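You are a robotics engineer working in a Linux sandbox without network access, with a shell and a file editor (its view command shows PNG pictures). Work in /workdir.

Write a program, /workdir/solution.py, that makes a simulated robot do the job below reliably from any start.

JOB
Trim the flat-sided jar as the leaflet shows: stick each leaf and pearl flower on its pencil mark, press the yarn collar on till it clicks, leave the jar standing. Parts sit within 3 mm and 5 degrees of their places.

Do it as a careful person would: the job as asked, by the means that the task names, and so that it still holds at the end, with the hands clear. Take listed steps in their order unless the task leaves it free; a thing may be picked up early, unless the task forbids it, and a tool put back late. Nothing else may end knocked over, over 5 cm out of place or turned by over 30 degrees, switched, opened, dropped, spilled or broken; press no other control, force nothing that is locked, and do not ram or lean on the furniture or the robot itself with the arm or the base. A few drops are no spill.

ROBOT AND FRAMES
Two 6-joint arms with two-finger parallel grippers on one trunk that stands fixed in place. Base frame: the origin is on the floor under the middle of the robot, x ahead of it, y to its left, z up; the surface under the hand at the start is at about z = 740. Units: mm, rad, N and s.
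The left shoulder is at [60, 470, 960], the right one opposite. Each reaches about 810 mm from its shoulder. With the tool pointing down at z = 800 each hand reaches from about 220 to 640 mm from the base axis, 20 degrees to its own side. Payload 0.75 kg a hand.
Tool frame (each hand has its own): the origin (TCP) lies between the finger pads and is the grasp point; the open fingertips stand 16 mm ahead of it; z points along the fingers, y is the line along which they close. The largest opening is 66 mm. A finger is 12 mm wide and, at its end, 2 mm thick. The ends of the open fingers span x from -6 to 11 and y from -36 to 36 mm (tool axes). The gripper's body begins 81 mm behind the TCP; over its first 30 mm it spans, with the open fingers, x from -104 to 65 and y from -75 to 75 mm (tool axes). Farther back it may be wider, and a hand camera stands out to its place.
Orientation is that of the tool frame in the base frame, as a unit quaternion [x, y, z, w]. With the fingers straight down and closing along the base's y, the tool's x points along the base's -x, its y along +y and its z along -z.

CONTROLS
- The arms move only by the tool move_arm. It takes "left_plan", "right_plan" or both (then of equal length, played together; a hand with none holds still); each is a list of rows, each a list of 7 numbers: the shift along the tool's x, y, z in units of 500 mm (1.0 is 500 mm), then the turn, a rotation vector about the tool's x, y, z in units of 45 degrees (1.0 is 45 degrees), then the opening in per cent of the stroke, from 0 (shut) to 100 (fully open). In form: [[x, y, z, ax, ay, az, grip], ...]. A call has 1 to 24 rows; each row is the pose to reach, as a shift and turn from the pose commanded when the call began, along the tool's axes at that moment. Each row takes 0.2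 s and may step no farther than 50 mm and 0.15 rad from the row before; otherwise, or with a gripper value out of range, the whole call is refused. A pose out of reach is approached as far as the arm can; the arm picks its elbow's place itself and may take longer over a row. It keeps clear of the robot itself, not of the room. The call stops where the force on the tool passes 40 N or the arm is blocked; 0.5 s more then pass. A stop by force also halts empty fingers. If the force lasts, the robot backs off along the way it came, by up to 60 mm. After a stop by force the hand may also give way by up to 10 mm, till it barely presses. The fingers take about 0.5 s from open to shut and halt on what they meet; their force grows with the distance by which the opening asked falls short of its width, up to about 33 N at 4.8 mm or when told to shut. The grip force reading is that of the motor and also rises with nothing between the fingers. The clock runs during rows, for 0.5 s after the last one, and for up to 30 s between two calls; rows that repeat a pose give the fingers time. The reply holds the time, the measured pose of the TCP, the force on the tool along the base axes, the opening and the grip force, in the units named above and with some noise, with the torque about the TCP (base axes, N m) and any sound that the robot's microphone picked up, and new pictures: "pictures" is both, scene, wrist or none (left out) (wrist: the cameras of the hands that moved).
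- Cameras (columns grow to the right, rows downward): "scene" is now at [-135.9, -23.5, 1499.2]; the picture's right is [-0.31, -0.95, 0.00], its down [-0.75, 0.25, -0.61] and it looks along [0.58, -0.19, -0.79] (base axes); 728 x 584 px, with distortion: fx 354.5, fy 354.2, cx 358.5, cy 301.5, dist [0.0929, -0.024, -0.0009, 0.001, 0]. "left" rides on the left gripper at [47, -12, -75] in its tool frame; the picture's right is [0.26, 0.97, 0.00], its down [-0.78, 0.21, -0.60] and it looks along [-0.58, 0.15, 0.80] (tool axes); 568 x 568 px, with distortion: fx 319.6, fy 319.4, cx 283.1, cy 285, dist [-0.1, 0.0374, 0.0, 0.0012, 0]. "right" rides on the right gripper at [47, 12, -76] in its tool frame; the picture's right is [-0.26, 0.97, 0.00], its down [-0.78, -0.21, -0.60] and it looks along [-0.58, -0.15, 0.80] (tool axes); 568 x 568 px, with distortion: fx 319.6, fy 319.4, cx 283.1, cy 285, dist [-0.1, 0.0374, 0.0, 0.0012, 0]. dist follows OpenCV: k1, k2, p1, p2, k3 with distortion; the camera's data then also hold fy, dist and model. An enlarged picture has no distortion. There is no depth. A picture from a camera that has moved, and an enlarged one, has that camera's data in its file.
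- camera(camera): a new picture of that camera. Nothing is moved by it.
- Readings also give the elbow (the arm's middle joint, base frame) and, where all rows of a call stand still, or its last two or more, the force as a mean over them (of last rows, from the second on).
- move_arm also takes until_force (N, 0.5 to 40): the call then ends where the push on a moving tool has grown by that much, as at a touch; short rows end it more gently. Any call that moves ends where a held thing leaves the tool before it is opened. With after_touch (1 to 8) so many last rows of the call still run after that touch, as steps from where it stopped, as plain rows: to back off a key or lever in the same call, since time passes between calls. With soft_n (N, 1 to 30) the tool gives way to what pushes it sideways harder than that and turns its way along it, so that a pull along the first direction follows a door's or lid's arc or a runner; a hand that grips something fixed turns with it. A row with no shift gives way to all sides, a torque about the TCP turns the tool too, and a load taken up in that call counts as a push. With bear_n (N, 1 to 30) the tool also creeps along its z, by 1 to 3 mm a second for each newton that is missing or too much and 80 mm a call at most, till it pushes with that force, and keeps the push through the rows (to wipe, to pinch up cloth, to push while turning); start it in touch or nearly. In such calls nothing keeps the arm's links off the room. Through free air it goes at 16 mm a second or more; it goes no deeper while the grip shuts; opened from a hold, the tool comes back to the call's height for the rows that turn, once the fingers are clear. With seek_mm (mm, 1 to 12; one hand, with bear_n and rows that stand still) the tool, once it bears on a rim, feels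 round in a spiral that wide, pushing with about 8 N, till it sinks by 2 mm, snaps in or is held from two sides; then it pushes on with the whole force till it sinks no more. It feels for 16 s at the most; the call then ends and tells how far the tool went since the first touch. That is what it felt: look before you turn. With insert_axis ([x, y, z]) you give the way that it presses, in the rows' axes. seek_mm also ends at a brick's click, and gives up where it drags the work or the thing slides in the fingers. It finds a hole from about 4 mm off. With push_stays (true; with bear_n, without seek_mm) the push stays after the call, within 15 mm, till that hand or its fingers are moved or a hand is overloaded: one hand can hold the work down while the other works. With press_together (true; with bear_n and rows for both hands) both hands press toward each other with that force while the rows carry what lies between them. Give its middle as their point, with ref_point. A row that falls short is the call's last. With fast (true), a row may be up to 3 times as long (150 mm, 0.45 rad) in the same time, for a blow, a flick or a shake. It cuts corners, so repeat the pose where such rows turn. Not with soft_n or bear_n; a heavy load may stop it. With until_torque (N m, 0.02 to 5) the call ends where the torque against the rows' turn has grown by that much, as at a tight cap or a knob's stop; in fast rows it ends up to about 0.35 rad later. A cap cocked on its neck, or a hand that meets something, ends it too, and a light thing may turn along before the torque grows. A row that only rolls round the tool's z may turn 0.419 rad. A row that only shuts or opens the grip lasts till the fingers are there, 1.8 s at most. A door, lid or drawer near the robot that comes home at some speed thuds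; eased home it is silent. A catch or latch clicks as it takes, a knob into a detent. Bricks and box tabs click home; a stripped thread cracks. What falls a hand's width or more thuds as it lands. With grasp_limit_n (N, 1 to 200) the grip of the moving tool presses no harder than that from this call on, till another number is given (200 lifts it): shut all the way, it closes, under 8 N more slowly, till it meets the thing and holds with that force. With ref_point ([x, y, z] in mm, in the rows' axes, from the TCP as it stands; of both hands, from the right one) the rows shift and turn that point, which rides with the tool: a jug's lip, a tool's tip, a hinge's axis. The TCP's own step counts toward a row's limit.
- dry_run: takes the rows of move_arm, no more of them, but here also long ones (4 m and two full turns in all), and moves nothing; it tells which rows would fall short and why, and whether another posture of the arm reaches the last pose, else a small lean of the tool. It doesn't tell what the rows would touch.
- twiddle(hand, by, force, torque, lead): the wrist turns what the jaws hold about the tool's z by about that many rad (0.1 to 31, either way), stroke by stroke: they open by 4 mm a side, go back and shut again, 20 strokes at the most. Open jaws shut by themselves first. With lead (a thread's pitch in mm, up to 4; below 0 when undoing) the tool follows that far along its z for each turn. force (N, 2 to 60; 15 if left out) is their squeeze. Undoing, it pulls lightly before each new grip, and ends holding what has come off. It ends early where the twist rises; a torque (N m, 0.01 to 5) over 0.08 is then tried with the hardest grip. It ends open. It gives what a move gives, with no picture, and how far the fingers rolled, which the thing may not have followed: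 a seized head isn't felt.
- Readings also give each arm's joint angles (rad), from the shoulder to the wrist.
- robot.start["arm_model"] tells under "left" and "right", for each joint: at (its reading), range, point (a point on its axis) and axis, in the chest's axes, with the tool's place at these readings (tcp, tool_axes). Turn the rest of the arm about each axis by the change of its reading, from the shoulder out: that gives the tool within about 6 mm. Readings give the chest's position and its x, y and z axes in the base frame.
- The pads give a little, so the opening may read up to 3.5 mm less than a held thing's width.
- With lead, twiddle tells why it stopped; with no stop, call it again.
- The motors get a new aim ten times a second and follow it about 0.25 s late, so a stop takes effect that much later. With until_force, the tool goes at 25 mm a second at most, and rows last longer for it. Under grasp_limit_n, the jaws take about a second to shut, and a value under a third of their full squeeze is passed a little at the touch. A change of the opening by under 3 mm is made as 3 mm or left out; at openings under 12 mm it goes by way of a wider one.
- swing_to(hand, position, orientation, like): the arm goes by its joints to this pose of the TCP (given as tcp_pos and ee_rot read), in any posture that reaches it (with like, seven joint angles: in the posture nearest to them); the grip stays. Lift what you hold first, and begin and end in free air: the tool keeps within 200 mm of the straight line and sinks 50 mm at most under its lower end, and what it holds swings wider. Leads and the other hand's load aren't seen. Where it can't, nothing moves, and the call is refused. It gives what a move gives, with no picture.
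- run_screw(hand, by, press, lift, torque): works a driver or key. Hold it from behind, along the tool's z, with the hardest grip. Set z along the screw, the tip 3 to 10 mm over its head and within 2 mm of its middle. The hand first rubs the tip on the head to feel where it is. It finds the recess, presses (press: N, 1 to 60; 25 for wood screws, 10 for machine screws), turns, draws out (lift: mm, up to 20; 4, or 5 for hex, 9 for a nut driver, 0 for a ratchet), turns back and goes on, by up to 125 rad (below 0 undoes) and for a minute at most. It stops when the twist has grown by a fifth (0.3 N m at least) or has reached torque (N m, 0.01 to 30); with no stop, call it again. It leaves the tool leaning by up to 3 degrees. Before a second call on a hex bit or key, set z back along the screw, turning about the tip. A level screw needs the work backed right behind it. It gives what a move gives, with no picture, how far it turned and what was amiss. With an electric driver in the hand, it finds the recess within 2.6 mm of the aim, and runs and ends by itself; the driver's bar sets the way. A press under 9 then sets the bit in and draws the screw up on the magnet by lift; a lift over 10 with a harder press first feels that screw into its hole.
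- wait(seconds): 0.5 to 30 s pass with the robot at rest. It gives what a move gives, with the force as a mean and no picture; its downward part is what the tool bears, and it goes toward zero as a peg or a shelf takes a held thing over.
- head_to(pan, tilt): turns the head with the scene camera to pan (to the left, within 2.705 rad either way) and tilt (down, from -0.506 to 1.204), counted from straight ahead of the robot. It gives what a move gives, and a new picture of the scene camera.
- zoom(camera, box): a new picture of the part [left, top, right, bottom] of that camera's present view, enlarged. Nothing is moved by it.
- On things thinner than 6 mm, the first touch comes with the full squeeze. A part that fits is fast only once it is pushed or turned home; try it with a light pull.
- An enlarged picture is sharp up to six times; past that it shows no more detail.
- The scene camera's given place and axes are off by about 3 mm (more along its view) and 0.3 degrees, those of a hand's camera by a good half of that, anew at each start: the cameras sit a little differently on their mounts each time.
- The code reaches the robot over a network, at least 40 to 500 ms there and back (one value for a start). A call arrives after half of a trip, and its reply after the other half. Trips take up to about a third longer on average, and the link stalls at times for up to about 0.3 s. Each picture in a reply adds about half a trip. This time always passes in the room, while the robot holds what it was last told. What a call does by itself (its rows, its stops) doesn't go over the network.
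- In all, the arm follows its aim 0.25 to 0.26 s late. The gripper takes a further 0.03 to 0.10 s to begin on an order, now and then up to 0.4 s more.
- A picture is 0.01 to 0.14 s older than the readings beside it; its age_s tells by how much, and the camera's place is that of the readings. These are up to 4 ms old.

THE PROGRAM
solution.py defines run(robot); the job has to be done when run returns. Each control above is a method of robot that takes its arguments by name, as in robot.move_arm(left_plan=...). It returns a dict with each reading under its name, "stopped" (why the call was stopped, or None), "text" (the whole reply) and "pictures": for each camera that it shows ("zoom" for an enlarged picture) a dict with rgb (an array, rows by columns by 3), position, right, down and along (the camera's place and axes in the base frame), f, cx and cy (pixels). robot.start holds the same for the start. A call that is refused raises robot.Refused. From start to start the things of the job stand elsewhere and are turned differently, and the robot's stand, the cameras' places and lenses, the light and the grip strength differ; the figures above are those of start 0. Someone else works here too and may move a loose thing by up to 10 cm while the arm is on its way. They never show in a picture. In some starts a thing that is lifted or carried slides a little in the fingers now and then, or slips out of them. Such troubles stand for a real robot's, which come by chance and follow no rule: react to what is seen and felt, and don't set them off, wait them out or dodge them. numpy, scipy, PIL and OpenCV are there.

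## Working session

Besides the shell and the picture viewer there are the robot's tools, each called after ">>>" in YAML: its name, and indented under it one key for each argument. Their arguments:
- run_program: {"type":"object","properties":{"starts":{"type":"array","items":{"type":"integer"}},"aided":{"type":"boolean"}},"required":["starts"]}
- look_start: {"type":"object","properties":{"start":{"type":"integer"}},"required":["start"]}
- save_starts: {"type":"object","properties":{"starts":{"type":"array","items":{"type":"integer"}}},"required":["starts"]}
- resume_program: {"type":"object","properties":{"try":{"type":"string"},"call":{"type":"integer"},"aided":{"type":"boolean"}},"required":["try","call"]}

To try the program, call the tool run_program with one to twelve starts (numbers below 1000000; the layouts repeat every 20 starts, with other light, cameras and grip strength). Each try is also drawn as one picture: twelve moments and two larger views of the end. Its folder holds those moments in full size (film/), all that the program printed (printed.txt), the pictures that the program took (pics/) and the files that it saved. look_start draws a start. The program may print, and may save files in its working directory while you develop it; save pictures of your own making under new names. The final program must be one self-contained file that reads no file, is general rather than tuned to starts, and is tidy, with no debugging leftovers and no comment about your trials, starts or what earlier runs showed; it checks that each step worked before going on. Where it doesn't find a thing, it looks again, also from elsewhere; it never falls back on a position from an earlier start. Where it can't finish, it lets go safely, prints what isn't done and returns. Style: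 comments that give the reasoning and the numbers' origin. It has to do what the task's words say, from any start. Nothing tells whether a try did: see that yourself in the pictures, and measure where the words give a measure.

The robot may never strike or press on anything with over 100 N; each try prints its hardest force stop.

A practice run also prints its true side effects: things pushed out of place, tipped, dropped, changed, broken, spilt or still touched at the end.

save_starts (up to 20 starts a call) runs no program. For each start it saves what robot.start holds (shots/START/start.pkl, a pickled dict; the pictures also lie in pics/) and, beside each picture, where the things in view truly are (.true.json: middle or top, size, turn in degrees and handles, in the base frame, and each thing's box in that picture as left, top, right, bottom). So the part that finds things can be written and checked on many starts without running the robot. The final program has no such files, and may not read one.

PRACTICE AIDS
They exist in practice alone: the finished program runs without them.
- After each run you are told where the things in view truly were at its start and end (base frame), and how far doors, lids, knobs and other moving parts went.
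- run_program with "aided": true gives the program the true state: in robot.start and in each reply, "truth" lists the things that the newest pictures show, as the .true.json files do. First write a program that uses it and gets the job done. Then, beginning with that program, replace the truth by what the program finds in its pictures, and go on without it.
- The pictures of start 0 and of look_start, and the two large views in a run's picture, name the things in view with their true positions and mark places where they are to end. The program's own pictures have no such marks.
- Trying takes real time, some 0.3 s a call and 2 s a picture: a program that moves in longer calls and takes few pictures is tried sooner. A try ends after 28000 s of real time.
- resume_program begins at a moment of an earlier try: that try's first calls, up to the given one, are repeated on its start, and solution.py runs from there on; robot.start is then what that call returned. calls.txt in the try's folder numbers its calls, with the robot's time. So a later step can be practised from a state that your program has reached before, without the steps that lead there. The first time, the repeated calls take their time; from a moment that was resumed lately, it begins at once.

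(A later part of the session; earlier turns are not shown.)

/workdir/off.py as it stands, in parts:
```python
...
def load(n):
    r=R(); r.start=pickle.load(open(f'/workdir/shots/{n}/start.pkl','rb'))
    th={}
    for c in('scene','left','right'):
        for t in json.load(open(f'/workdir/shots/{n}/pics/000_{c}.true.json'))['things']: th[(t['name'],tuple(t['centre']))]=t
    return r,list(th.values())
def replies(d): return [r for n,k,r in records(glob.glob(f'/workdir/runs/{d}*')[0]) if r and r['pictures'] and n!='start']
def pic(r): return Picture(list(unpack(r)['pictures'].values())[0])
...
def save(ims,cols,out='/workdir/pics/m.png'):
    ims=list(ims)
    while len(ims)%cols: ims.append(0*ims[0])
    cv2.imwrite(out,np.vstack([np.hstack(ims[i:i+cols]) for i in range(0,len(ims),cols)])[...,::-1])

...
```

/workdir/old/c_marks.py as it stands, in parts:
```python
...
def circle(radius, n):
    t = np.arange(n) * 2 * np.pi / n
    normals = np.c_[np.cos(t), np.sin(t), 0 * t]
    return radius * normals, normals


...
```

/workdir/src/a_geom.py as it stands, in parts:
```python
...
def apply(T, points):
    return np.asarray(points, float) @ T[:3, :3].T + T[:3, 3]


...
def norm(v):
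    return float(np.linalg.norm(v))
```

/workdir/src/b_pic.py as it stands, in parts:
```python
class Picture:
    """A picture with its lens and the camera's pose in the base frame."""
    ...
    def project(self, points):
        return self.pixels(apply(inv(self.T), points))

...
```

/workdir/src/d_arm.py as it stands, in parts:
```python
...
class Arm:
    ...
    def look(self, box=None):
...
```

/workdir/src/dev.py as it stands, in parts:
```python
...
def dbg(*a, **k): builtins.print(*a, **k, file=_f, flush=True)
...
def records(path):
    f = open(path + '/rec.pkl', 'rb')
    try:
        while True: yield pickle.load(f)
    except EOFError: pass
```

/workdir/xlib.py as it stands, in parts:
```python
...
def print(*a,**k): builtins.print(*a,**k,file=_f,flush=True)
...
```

View /workdir/pics/m.png

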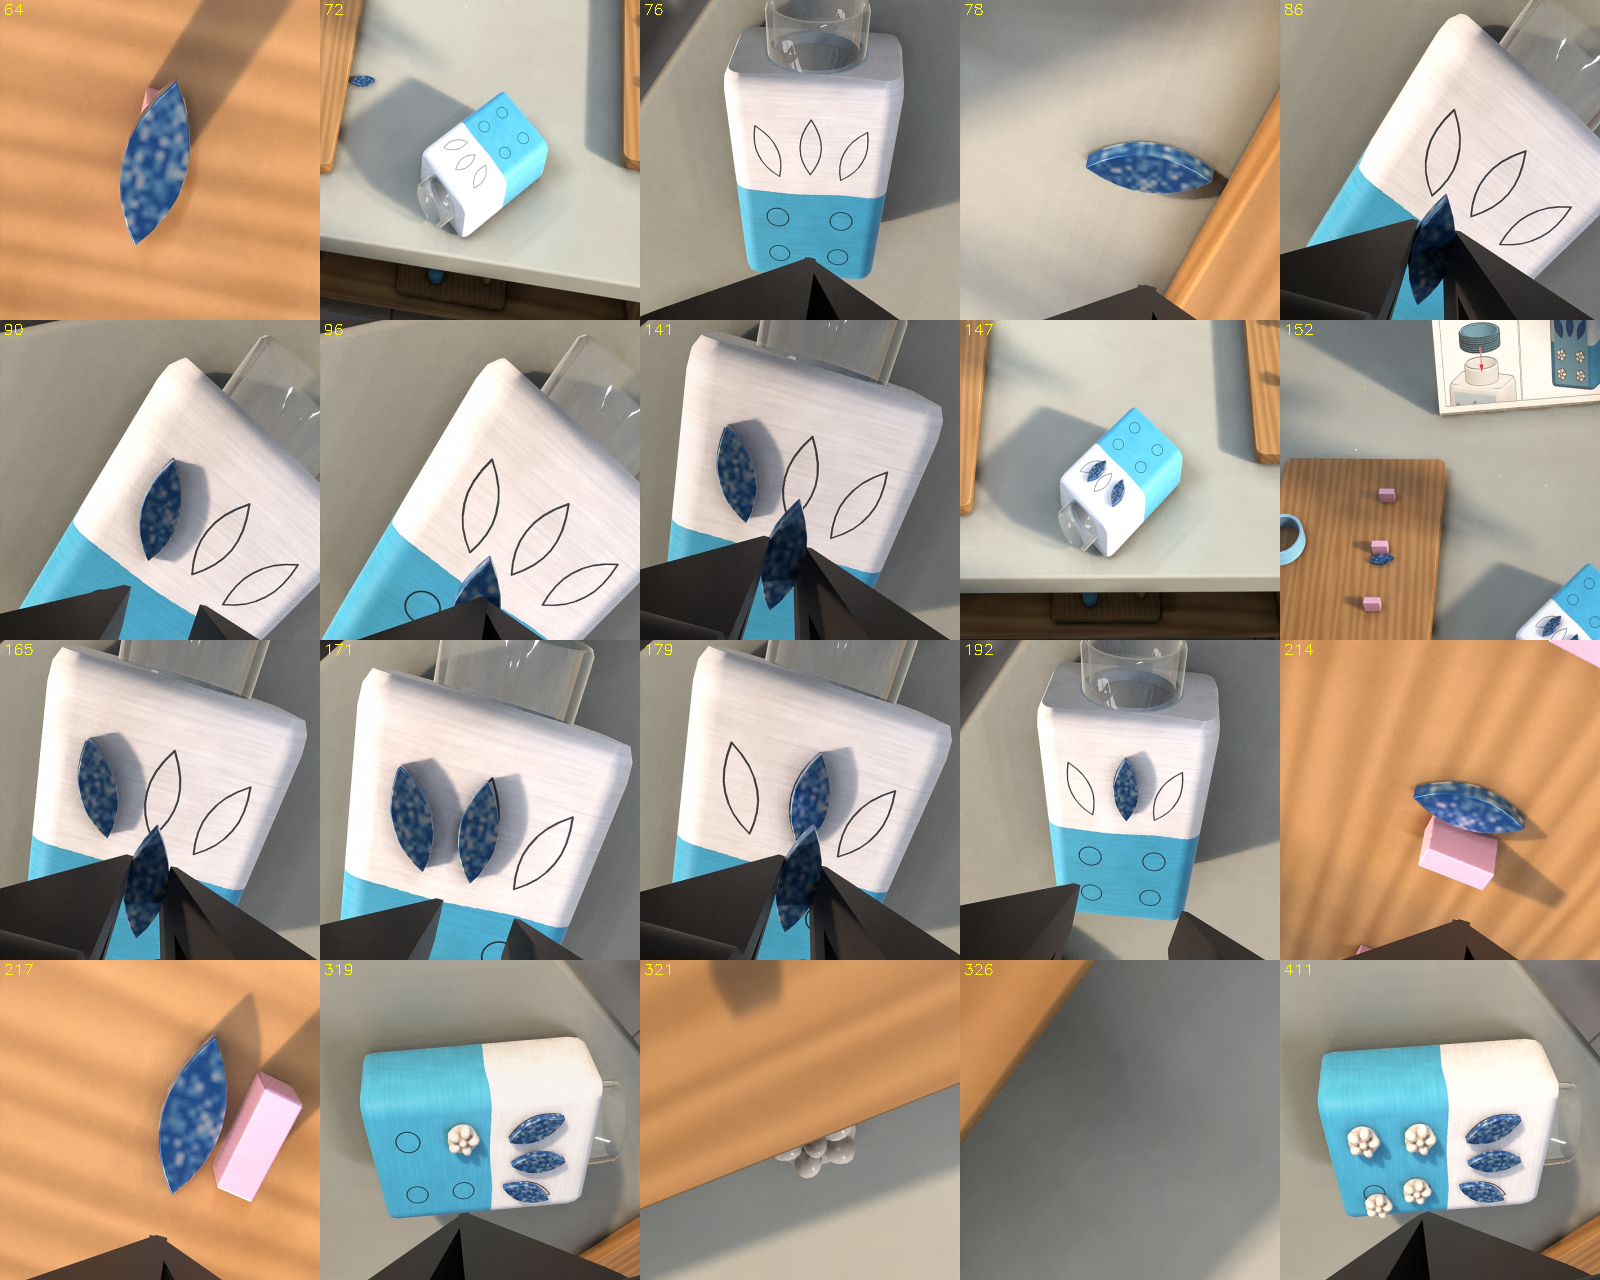

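```bash
cd /workdir
python3 - <<'EOF'
import glob,re,numpy as np
v=lambda s:[float(x) for x in re.findall(r'-?\d+\.?\d*(?:e-?\d+)?',s.replace('float64',''))]
for d in sorted(glob.glob('runs/023*')+glob.glob('runs/024*')+glob.glob('runs/025*')):
    o=[];state=None
    for l in open(d+'/dbg.txt'):
        if 'in hand' in l:
            x=v(l)
            if len(x)<7: o.append(f'{x[0]:.0f}:none')
            elif np.linalg.norm(x[1:4])>2.6 or abs(x[6])>4.5 or max(abs(x[4]),abs(x[5]))>4: o.append(f'{x[0]:.0f}:'+','.join(f'{a:.0f}' for a in x[1:7]))
        if l.startswith('  set'): state=1
        if l.startswith(' OFF') and state:
            x=v(l); state=0
            if np.hypot(x[1],x[2])>3 or abs((x[4]+36)%72-36)>4: o.append(f'OFF{x[0]:.0f}({x[1]:.0f},{x[2]:.0f},{(x[4]+36)%72-36:.0f})')
    print(d[5:],*o)
EOF
cat > t.py <<'EOF'
from off import *
R={i:r for i,(n,k,r) in enumerate(records('runs/025_start69')) if r and r['pictures']}
ims=[]
for n in (61,64,78,80,90,113,116,126,134,136,214,217):
    p=pic(R[n]); p.cast=0
    g=cv2.GaussianBlur(p.rgb.astype(np.float32),(0,0),2); m=((np.log(g[...,2]+8)-np.log(g[...,0]+8)>.3)&(g[...,1]<.5*(g[...,0]+g[...,2])+12)).astype(np.uint8)
    m=cv2.morphologyEx(m,cv2.MORPH_CLOSE,np.ones((15,15)))
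    c=max(cv2.findContours(m,0,1)[0],key=cv2.contourArea)[:,0].astype(float); D=np.linalg.norm(c[:,None]-c,axis=2); i,j=np.unravel_index(D.argmax(),D.shape)
    a,b=sorted([c[i],c[j]],key=lambda q:(q[1] if abs(c[i]-c[j])[1]>abs(c[i]-c[j])[0] else q[0])); d=b-a; nn=np.array([d[1],-d[0]])
    M=cv2.getAffineTransform(np.float32([a,b,a+nn]),np.float32([(65,15),(65,305),(355,15)]))
    im=cv2.warpAffine(p.rgb,M,(130,320),flags=cv2.INTER_CUBIC); mm=cv2.warpAffine(m,M,(130,320))>0
    y=im[...,0].astype(float); lo,hi=np.percentile(y[mm],[2,97]); im=np.dstack([np.clip((y-lo)/(hi-lo)*255,0,255).astype(np.uint8)]*3).copy()
    cv2.putText(im,str(n),(2,14),0,.5,(255,0,0),1); ims.append(im)
save(ims,12)
EOF
python3 t.py
```

```text
023_start21 146:-0,-3,-0,-0,0,1 OFF6(3,1,-1)
023_start22 OFF3(-1,4,0) 352:-0,-1,2,-2,-0,8
023_start23
023_start24 OFF5(3,0,-0) 298:0,0,1,1,1,-10
024_start31 91:2,-2,0,-0,-0,3 OFF6(-3,-1,0)
024_start34 297:0,1,1,-0,0,-6
024_start41 256:-1,0,-0,0,-0,7
024_start45 118:2,-3,0,-0,-0,1 283:-1,-1,1,-0,-1,8
024_start52 OFF6(-2,2,0) 290:-0,1,1,-1,-0,11
024_start56
025_start31 OFF1(-3,19,22) 117:-3,3,-0,-0,-0,7 OFF1(-3,-3,-7)
025_start56 72:-1,0,-0,0,0,7
025_start67 OFF1(-4,19,22) 447:4,-2,0,-0,-0,-2
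025_start68 269:0,0,0,-0,0,-5
025_start69 165:-1,-0,-0,-0,0,5 OFF1(-2,19,22) 265:-1,1,-0,0,0,5
025_start70
025_start73
025_start75 251:-1,-1,-0,-1,0,-13
025_start77 305:-1,-1,0,-0,0,-9
025_start78
025_start79 252:-1,-1,0,-0,0,8
025_start80 250:0,-0,1,-1,0,-5 278:0,-0,1,0,1,10
```

View /workdir/pics/m.png

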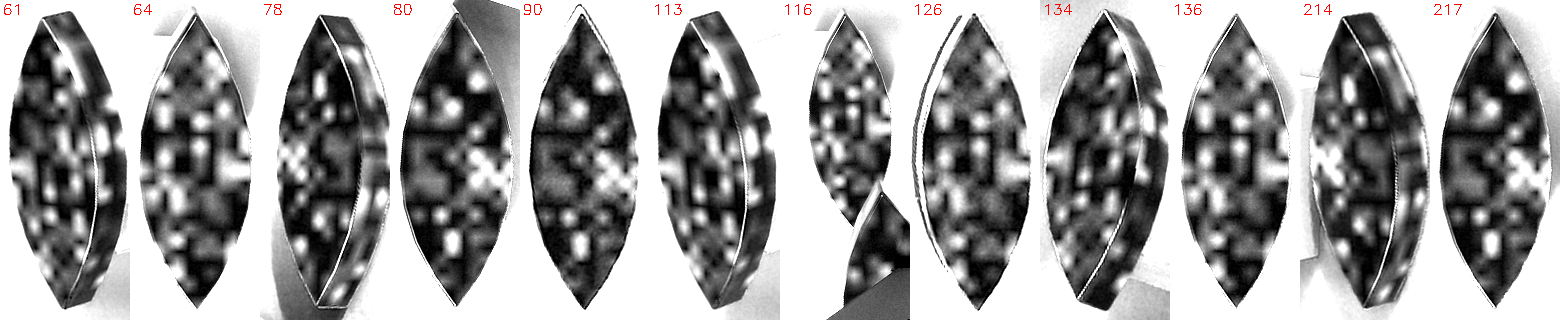

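```bash
cd /workdir && for r in 68 80; do grep -B7 -A3 TROUBLE runs/025_start$r/dbg.txt | sed -E 's/np.float64//g; s/([0-9]\.[0-9])[0-9]+/\1/g; s/  */ /g' | cut -c1-130; echo; done; for r in 68 70 73 75 77 78 79 80; do grep -E "OFF|seated" runs/025_start$r/dbg.txt | python3 -c "
import sys,re
v=lambda s:[float(x) for x in re.findall(r'-?\d+\.?\d*(?:e-?\d+)?',s.replace('float64',''))]
D={};n=0
for l in sys.stdin:
    x=v(l)
    if 'OFF' in l: D[x[0]]=((x[1]**2+x[2]**2)**.5,x[4]);n+=1
    else: s=x[1:4]
print($r,n-14,' '.join('%.1f/%.0f'%d for d in D.values()),s)"; done
```

```text
TIP 210 False right
 see 0 213 miss [-0.5 0.4 0.3 0.0 0.0 0.0] sd [0.8 0.8 0.7] chi 1 share 0.7 face 0.9 swell -0.1 pearls 1.0
 settle [ 0.5 -2.7 1.6] [-0.7 1.1 1.8]
 settle [-2.6 -0.1 -0.2] [-1.3 -8.2 1. ]
 settle [ 2.8 -1.3 0.3] [-1.3 -4.5 1.2]
 settle [-2.0 3.9 0.2] [-1. -6. 1.5]
 settle [ 0.5 -2.5 -6.1] [ 1.8 10.3 -2.7]
TROUBLE 218 the hand does not get to the jar's neck
 jar? [358.7 -61.8 792.1] [((0.9), (0.9), np.True_), ((0.9), (0.0), np.False_)]
 loose? 0 [502.5 268.9 761.2] 0.6 1.0 1.0
SURVEY 224 [356.5 -62.7 790. ] 32.6 True [(0, [503.0, 269.0, 761.0])]

 collar 240 [467.4 191.4 766.9] [ 0.0 -0. 1. ] 1.0
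 collar 242 [469.0 190.3 764.7] [-0.0 0. 1. ] 1.0
 over collar (array([-0.6, 0.0, 1.9]), (1.0))
 approach [0.1 0.7 0.7] [-0.1 0.0 -0.1] [ 0.8 -4.1 -7. 3. 1.1 0.8] [0.7 0. 1.3]
 took 248 49.1 [ 3.1 0. 13.7] [-2. 1.6 1.5]
 in hand 250 (array([ 0.2, -0.1, 0.8, -0.9, 0.2, -5.2]), (1.0))
 see 0 NOT FOUND 250 [346.2 -26.5 739.8] [0.9 0.9 0.7]
TROUBLE 250 the jar is not where it was
 approach [ 1.2 -1.6 2.4] [-0.1 -0.2 -0.1 ] [ 1.3 -3.2 -7.7 3. 0.8 2.5] [ 0.1 -0.2 1.7]
 jar? [345.0 -23.6 744.1] [((0.9), (0.0), np.False_), ((0.9), (0.0), np.False_)]
 loose? 0 [334.8 202.8 761.8] 0.7 1.0 1.0

68 0 1.2/0 0.9/1 0.5/2 1.6/-0 1.0/0 0.8/0 1.9/-0 [0.03, 0.71, -0.22]
70 1 2.0/-1 0.7/0 1.1/1 1.1/0 0.8/-0 1.5/0 1.0/1 [-0.99, 0.02, 0.1]
73 1 1.1/-0 0.1/0 0.7/1 1.6/0 0.5/-0 0.5/0 1.1/0 [-0.61, 0.21, 0.87]
75 0 0.6/-1 0.7/0 0.8/0 1.8/0 1.2/-1 0.9/-0 1.9/-0 [0.6, 0.41, -0.15]
77 4 0.9/2 0.1/-0 0.5/0 0.5/0 0.7/-1 1.4/0 0.9/0 [-0.47, -0.49, 0.93]
78 1 1.0/0 0.5/1 0.8/-0 1.2/0 0.7/0 0.8/1 0.9/-1 [-0.26, 0.81, -0.41]
79 0 2.2/0 1.9/1 1.4/0 2.1/-1 0.6/-1 1.0/-0 1.7/-1 [-0.31, 0.37, -0.89]
80 0 1.6/0 1.2/0 0.8/1 0.6/0 0.7/0 0.6/0 1.6/1 [-0.66, 1.43, -0.02]
```

```bash
cd /workdir && ls runs/025_start69/film | head -20; python3 - <<'EOF'
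from off import *
ims=[]
for n in (0,1,3,6):
    r,_=load(n); p=Picture(r.start['pictures']['scene'])
    for a in ('left','right'):
        A=Arm(r,a); T=A.tool; P=apply(T,[(x,y,z) for x in(-104,65) for y in(-75,75) for z in(-81,-111)]+[(0,0,16)])
        uv=p.project(P); c=uv.mean(0); h=max(np.ptp(uv,axis=0))*.75; k=380/(2*h)
        im=cv2.warpAffine(p.rgb,np.array([[k,0,(h-c[0])*k],[0,k,(h-c[1])*k]]),(380,380),flags=cv2.INTER_CUBIC)
        for i,u in enumerate((uv-c+h)*k): cv2.circle(im,tuple(map(int,u)),3,(255,0,0) if i<4 else (0,255,0),-1)
        ims.append(im)
save(ims,4)
EOF
```

```text
00_0s.png
01_46s.png
02_103s.png
03_176s.png
04_272s.png
05_390s.png
06_626s.png
07_705s.png
08_868s.png
09_1039s.png
10_1232s.png
11_1433s.png
```

View /workdir/pics/m.png

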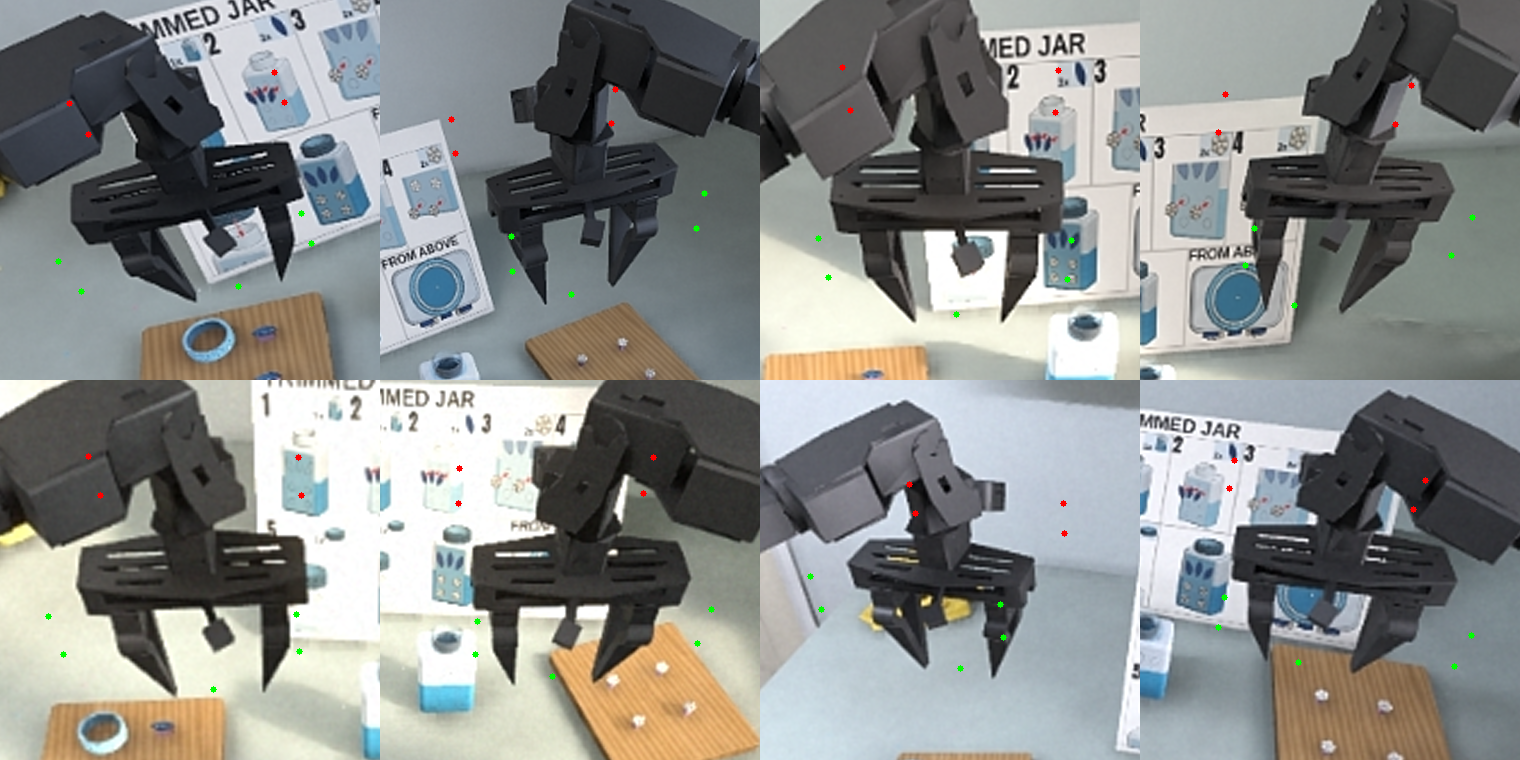

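```bash
cd /workdir && wc -l src/*.py && cat mk.sh && cat src/a_geom.py src/b_pic.py src/c_shapes.py
```

```text
    76 src/a_geom.py
   147 src/b_pic.py
   133 src/c_shapes.py
   196 src/c_sight.py
   372 src/d_arm.py
    49 src/dev.py
   193 src/e_plan.py
   103 src/f_scene.py
   548 src/g_job.py
    48 src/x1.py
    51 src/x10.py
   101 src/x2.py
   117 src/x3.py
   119 src/x4.py
    26 src/x5.py
     2 src/x6.py
    30 src/x7.py
    14 src/x8.py
    26 src/x9.py
  2351 total
#!/bin/bash
cd /workdir; cat src/[a-w]_*.py src/dev.py src/$1.py > solution.py; python3 -m pyflakes solution.py 2>/dev/null | head; python3 -c "import ast;ast.parse(open('solution.py').read())"
import cv2
import numpy as np
from scipy.ndimage import gaussian_filter1d
from scipy.optimize import least_squares
from scipy.spatial import ConvexHull
from scipy.spatial.transform import Rotation

TABLE = 740.0
DOWN = np.diag([-1.0, 1.0, -1.0])


def skew(v):
    return np.array([[0, -v[2], v[1]], [v[2], 0, -v[0]], [-v[1], v[0], 0]])


def turn(w):
    return cv2.Rodrigues(np.asarray(w, float))[0]


def rotvec(R):
    return Rotation.from_matrix(R).as_rotvec()


def rot_x(deg):
    return turn([np.radians(deg), 0, 0])


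def rot_y(deg):
    return turn([0, np.radians(deg), 0])


def rot_z(deg):
    return turn([0, 0, np.radians(deg)])


def pose(R=np.eye(3), p=(0, 0, 0)):
    T = np.eye(4)
    T[:3, :3], T[:3, 3] = R, p
    return T


def shift(x, y, z):
    return pose(p=(x, y, z))


def inv(T):
    return pose(T[:3, :3].T, -T[:3, :3].T @ T[:3, 3])


def apply(T, points):
    return np.asarray(points, float) @ T[:3, :3].T + T[:3, 3]


def gap(A, B):
    """Shift and rotation vector that lead from pose A to pose B, in base axes."""
    return np.r_[B[:3, 3] - A[:3, 3], rotvec(B[:3, :3] @ A[:3, :3].T)]


def between(A, B, f):
    d = gap(A, B) * f
    return pose(turn(d[3:]) @ A[:3, :3], A[:3, 3] + d[:3])


def heading(T):
    """Direction of a frame's x axis seen from above, in degrees."""
    return np.degrees(np.arctan2(T[1, 0], T[0, 0]))


def wrap(deg, period=360):
    return (deg + period / 2) % period - period / 2


def norm(v):
    return float(np.linalg.norm(v))


class Picture:
    """A picture with its lens and the camera's pose in the base frame."""

    def __init__(self, data, cast=0.0):
        self.rgb = np.asarray(data['rgb'])
        self.f = np.array([data['f'], data.get('fy', data['f'])])
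        self.c = np.array([data['cx'], data['cy']])
        self.dist = np.array(data.get('dist', np.zeros(5)), float)
        axes = np.array([data['right'], data['down'], data['along']]).T
        self.T = pose(Rotation.from_matrix(axes).as_matrix(), data['position'])
        self.size = np.array(self.rgb.shape[1::-1])
        self.clear = np.ones(self.rgb.shape[:2], np.float32)
        self.cast, self.blurred = cast, {}

    def pixels(self, points):
        """Pixels of points given in the camera's frame (OpenCV lens model)."""
        x, y = np.moveaxis(points[..., :2] / np.maximum(points[..., 2:], 1), -1, 0)
        k1, k2, p1, p2, k3 = self.dist
        r = np.minimum(x * x + y * y, 3)
        g = 1 + r * (k1 + r * (k2 + r * k3))
        bent = [x * g + 2 * p1 * x * y + p2 * (r + 2 * x * x), y * g + p1 * (r + 2 * y * y) + 2 * p2 * x * y]
        return np.stack(bent, -1) * self.f + self.c

    def project(self, points):
        return self.pixels(apply(inv(self.T), points))

    def inside(self, uv, margin=2):
        return ((uv > margin) & (uv < self.size - 1 - margin)).all(-1)

    def shows(self, uv):
        return self.inside(uv, 0) & (sample(self.clear, uv) > 0.5)

    def hide(self, points):
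        cv2.fillConvexPoly(self.clear, cv2.convexHull(self.project(points).astype(np.int32)), 0)

    def grain(self, point):
        """The size of a pixel at this point, in mm."""
        return norm(point - self.T[:3, 3]) / self.f[0]

    def tints(self, point, blur):
        """Blueness, greenness and lightness as logarithms, so that the light's strength drops out of differences."""
        key = round(2 * np.log2(max(blur / self.grain(point), 0.5)))
        if key not in self.blurred:
            r, g, b = cv2.split(np.log(self.rgb.astype(np.float32) + 8))
            self.blurred[key] = cv2.GaussianBlur(cv2.merge([b - r - self.cast, 2 * g - r - b, (r + g + b) / 3]), (0, 0), 2 ** (key / 2))
        return self.blurred[key]

    def grey_cast(self):
        """The blueness that this camera and light give to grey things, such as the table and the leaflet."""
        r, _, b = np.log(self.rgb.reshape(-1, 3).T + 8.0)
        grey = (abs(b - r) < 0.3) & (r > np.median(r))
        return float(np.median((b - r)[grey])) if grey.any() else 0.0

    def box(self, points, margin):
        """The box to enlarge so that it holds the points; no smaller than the sixth up to which it is sharp."""
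        points = np.reshape(points, (-1, 3))
        uv = self.project(points)
        half = np.ptp(uv, axis=0) / 2 + margin * self.f / norm(points.mean(0) - self.T[:3, 3])
        half = (self.size - 2) * np.clip((half / self.size).max(), 1 / 12, 1 / 2)
        middle = np.clip((uv.min(0) + uv.max(0)) / 2, half, self.size - 1 - half)
        return [int(b) for b in (*(middle - half), *(middle + half))]


def sample(image, uv):
    uv = uv.astype(np.float32)
    return cv2.remap(image, uv[..., 0], uv[..., 1], cv2.INTER_LINEAR, borderMode=cv2.BORDER_REPLICATE)


def on_plane(C, rays):
    """Where rays (camera frame) meet the plane z = 0 of the frame C, in that frame."""
    back = inv(C)
    d = rays @ back[:3, :3].T
    return back[:3, 3] - d * (back[2, 3] / d[..., 2:])


FINGER_EDGES = [((0, -0.05, 16), (1, 0, 0), (0, 7.5), (0, -1, 0)),
                ((-1.06, -0.1, 16), (-0.357, 0.101, -1), (2, 22), (-1, -1, 0)),
                ((8.74, 2.11, 16), (0.205, 0.442, -1), (1.5, 10), (1, 0, 0))]


def finger_outline(picture, mount, opening):
    """Pixels on the fingertips' outline and its outward normals there."""
    rows = []
    for side in (-1, 1):
        for start, way, span, out in FINGER_EDGES:
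            for t in np.linspace(*span, 8):
                p = np.add(start, np.multiply(way, t)) + [0, opening / 2, 0]
                rows.append(np.array([p, p + np.multiply(way, 0.1), p + np.multiply(out, 0.1)]) * [1, side, 1])
    uv, along, outward = np.moveaxis(picture.pixels(apply(inv(mount), np.array(rows))), 1, 0)
    normal = (along - uv)[:, ::-1] * [1, -1]
    normal /= np.linalg.norm(normal, axis=1)[:, None]
    return uv, normal * np.sign(((outward - uv) * normal).sum(1))[:, None]


def between_fingers(picture, mount, opening):
    """A mask of the part of a hand's picture that its fingers leave free, with 0.4 mm to spare."""
    clear = np.ones(picture.rgb.shape[:2], np.uint8)
    (far, far_way), (near, near_way) = [np.array(edge[:2]) for edge in FINGER_EDGES[1:]]
    corners = np.array([far + [-0.7, -0.3, 0.4], near + [0.3, -2.5, 0.4], near + 22 * near_way + [0.4, -0.4, 0],
                        near + 70 * near_way, (0, 100, -50), (-25, 100, -50), far + 70 * far_way - [0.5, 0, 0]])
    for side in (-1, 1):
        points = apply(inv(mount), (corners + [0, opening / 2, 0]) * [1, side, 1])
        uv = points[:, :2] / np.maximum(points[:, 2:], 5) * picture.f + picture.c
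        cv2.fillConvexPoly(clear, cv2.convexHull(uv.astype(np.int32)), 0)
    return clear.astype(np.float32)


def fit_mount(views, mount):
    """The camera's true pose on the gripper, from (picture, opening) views of the dark fingertips."""
    images = [cv2.GaussianBlur(np.log(p.rgb.astype(np.float32).sum(2) + 20), (0, 0), 0.8) for p, _ in views]
    spread = np.r_[2, 2, 6, 0.004, 0.004, 0.004]

    def moved(x):
        return mount @ pose(turn(x[3:]), x[:3])

    def darkness(x):
        total = 0
        for (picture, opening), image in zip(views, images):
            uv, normal = finger_outline(picture, moved(x), opening)
            sides = sample(image, uv[:, None] + np.array([-4, 4])[:, None] * normal[:, None])
            total += np.clip(sides[:, 1] - sides[:, 0], 0, 0.4).mean()
        return total

    grid = [np.r_[a, b, c, 0, 0, 0] for a in np.arange(-4.5, 5, 1.5) for b in np.arange(-4.5, 5, 1.5)
            for c in np.arange(-12, 13, 3)]
    x = max(grid, key=darkness)
    for reach in (12, 6, 3):
        found = []
        for (picture, opening), image in zip(views, images):
            uv, normal = finger_outline(picture, moved(x), opening)
            t = np.arange(-reach - 1, reach + 1.01, 0.1)
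            level = sample(np.exp(image), uv[:, None] + t[:, None] * normal[:, None])
            rise = level[:, 20:] - level[:, :-20]
            seen = (rise.max(1) > 0.15 * level[:, 0]) & picture.inside(uv, reach + 2)
            found.append((uv + t[rise.argmax(1) + 10, None] * normal, seen))

        def misses(x):
            out = []
            for (picture, opening), (edge, seen) in zip(views, found):
                uv, normal = finger_outline(picture, moved(x), opening)
                out.append(((edge - uv) * normal).sum(1)[seen])
            return np.concatenate(out)

        x = least_squares(lambda x: np.r_[misses(x) / 0.5, x / spread], x, x_scale=spread, loss='soft_l1').x
    return moved(x), (abs(misses(x)) < 1).sum() / (48 * len(views))


BLUE, NAVY, PALE, WOOD, LINE = range(5)
MARKS = [pose(rot_z(angle), (u, v, 0)) for u, v, angle in [(-19.5, 80, 112), (0, 83, 90), (19.5, 80, 68), (-16.5, 44, 90),
                                                           (16.5, 44, 90), (-16.5, 19, 90), (16.5, 19, 90)]]
NECK = np.array([0, 122.0, -25])


def ring(radius, z, n=24):
    t = np.arange(n) * 2 * np.pi / n
    return np.c_[radius * np.cos(t), radius * np.sin(t), np.full(n, z)]


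def rounded(half_x, half_y, radius, z):
    t = np.radians((np.arange(4)[:, None] * 90 + np.linspace(0, 90, 5)).ravel())
    corner = np.repeat([(1, 1), (-1, 1), (-1, -1), (1, -1)], 5, axis=0) * [half_x - radius, half_y - radius]
    return np.c_[corner + radius * np.c_[np.cos(t), np.sin(t)], np.full(20, z)]


def lens(half_length, half_width, z):
    """A leaf shape of two arcs, long along x."""
    r = (half_length ** 2 + half_width ** 2) / (2 * half_width)
    t = np.linspace(-1, 1, 13)[:-1] * np.arcsin(half_length / r)
    arc = np.c_[-r * np.sin(t), r * np.cos(t) - r + half_width, np.full(12, z)]
    return np.vstack([arc, arc * [-1, -1, 1]])


def along(loop, n, kind, spread, on_face=False):
    """n edge points on a closed line that has the thing on its left: rows of point, direction, kind and error in mm."""
    sides = np.roll(loop, -1, 0) - loop
    lengths = np.linalg.norm(sides, axis=1) + 1e-9
    ends = np.cumsum(lengths)
    s = (np.arange(n) + 0.5) / n * ends[-1]
    i = np.searchsorted(ends, s)
    ways = sides[i] / lengths[i, None]
    return np.c_[loop[i] + ways * (s - ends[i] + lengths[i])[:, None], ways, np.tile([kind, spread, on_face], (n, 1))]


def flatten(points, eye):
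    """The points as an eye sees them, in a picture whose axes turn the same way as x and y do from above."""
    z = eye - points.mean(0)
    x = np.cross([0.3, 0.5, 0.1], z)
    axes = np.array([x, np.cross(z, x), z])
    seen = (points - eye) @ (axes / np.linalg.norm(axes, axis=1)[:, None]).T
    return (-1000 * seen[:, :2] / seen[:, 2:]).astype(np.float32)


def silhouette(cloud, eye):
    return cloud[cv2.convexHull(flatten(cloud, eye), returnPoints=False)[:, 0]]


class Shape:
    """A convex thing: its points, the colour inside its outline, and the size in mm of a step in searching for it."""

    def __init__(self, cloud, kind, cell, spread, period=180):
        self.cloud, self.kind, self.cell, self.spread, self.period = cloud, kind, cell, spread, period
        self.middle = (cloud.min(0) + cloud.max(0)) / 2
        self.radius = np.linalg.norm(cloud - self.middle, axis=1).max()

    def edges(self, eye):
        return along(silhouette(self.cloud, eye), 48, self.kind, self.spread)


class Leaf(Shape):
    def __init__(self):
        super().__init__(np.vstack([lens(13.9, 5.4, 4), lens(13.9, 5.4, 0.3)]), NAVY, 0.6, 0.25)

    def edges(self, eye):
        """The glossy wall mirrors what is around it, unless it is seen from the side."""
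        return along(silhouette(self.cloud[:24 if eye[2] > 0.85 * norm(eye) else 48], eye), 48, NAVY, self.spread)


class Collar(Shape):
    def __init__(self):
        super().__init__(np.vstack([ring(25.2, -7), ring(25.2, 7), ring(24, 8), ring(24, -8)]), BLUE, 1.0, 0.3, 30)

    def edges(self, eye):
        """The outline, and that of the hole as far as one can see through it."""
        rims = [ring(21.3, z * np.sign(eye[2])) for z in (6.5, -6.5)]
        found = [super().edges(eye)]
        for rim, other in (rims, rims[::-1]):
            rows = along(rim[::-1] if eye[2] > 0 else rim, 28, BLUE, 0.4)
            flat = flatten(np.vstack([other, rows[:, :3]]), eye)
            found.append(rows[[cv2.pointPolygonTest(flat[:24], tuple(p), False) > 0 for p in flat[24:].tolist()]])
        return np.vstack(found)


class Jar(Shape):
    UPRIGHT = pose(rot_x(-90), (0, 0, -25))

    def __init__(self):
        levels = [(0, 3), (3, 0), (59, 0), (106, 0), (112, 5)]
        super().__init__(apply(self.UPRIGHT, np.vstack([rounded(38 - i, 25 - i, 9.5 - i, v) for v, i in levels])),
                         BLUE, 1.6, 0.6)
        self.stuck = {}

    def edges(self, eye):
        """The outline, the near side of the border between blue and white, and the marks that are still bare."""
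        outline = along(silhouette(self.cloud, eye), 72, BLUE, self.spread)
        outline[outline[:, 1] > 59, 6] = PALE
        found, borders = [outline], [rounded(38, 25, 9.5, 59.1)[::-1]]
        if eye[1] < 0:
            found, borders = [outline[outline[:, 1] > 2]], borders + [rounded(35, 22, 6.5, 0)]
        for loop in borders:
            border = along(apply(self.UPRIGHT, loop), 60, BLUE, 0.5)
            sight = eye - border[:, :3]
            outward = np.cross([0, 1, 0], border[:, 3:6]) * (1 if border[0, 1] > 1 else -1)
            found.append(border[(outward * sight).sum(1) > 0.2 * np.linalg.norm(sight, axis=1)])
        if eye[2] > 0.3 * norm(eye - self.middle):
            for k, (mark, part) in enumerate(zip(MARKS, PARTS)):
                if k in self.stuck:
                    found.append(along(silhouette(apply(self.stuck[k], part.cloud), eye), 24, part.kind, 0.4, True))
                else:
                    line = lens(12.6, 4.73, 0) if part is LEAF else ring(5.7, 0)
                    found.append(along(apply(mark, line), 24, LINE, 0.12, True))
        return np.vstack(found)


LEAF = Leaf()
FLOWER = Shape(np.vstack([ring(7.6, 0), ring(7.6, 1), ring(6.6, 4), ring(4.5, 5.6)]), PALE, 0.6, 0.3, 72)
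BOARD = Shape(np.vstack([rounded(100, 120, 8, z) for z in (0, 18)]), WOOD, 5.0, 1.0)
LEAFLET = Shape(np.array([(x, y, z) for y in (-210.0, 210) for x, z in ((0, 0), (143, 265), (145, 265))]), PALE, 4.0, 1.5)
COLLAR = Collar()
PARTS = [LEAF] * 3 + [FLOWER] * 4


def standing(x, y, yaw):
    R = rot_z(yaw) @ rot_x(90)
    return pose(R, np.array([x, y, TABLE]) + 25 * R[:, 2])


def lying(x, y, yaw):
    return pose(rot_z(yaw), (x, y, TABLE + 50))
```

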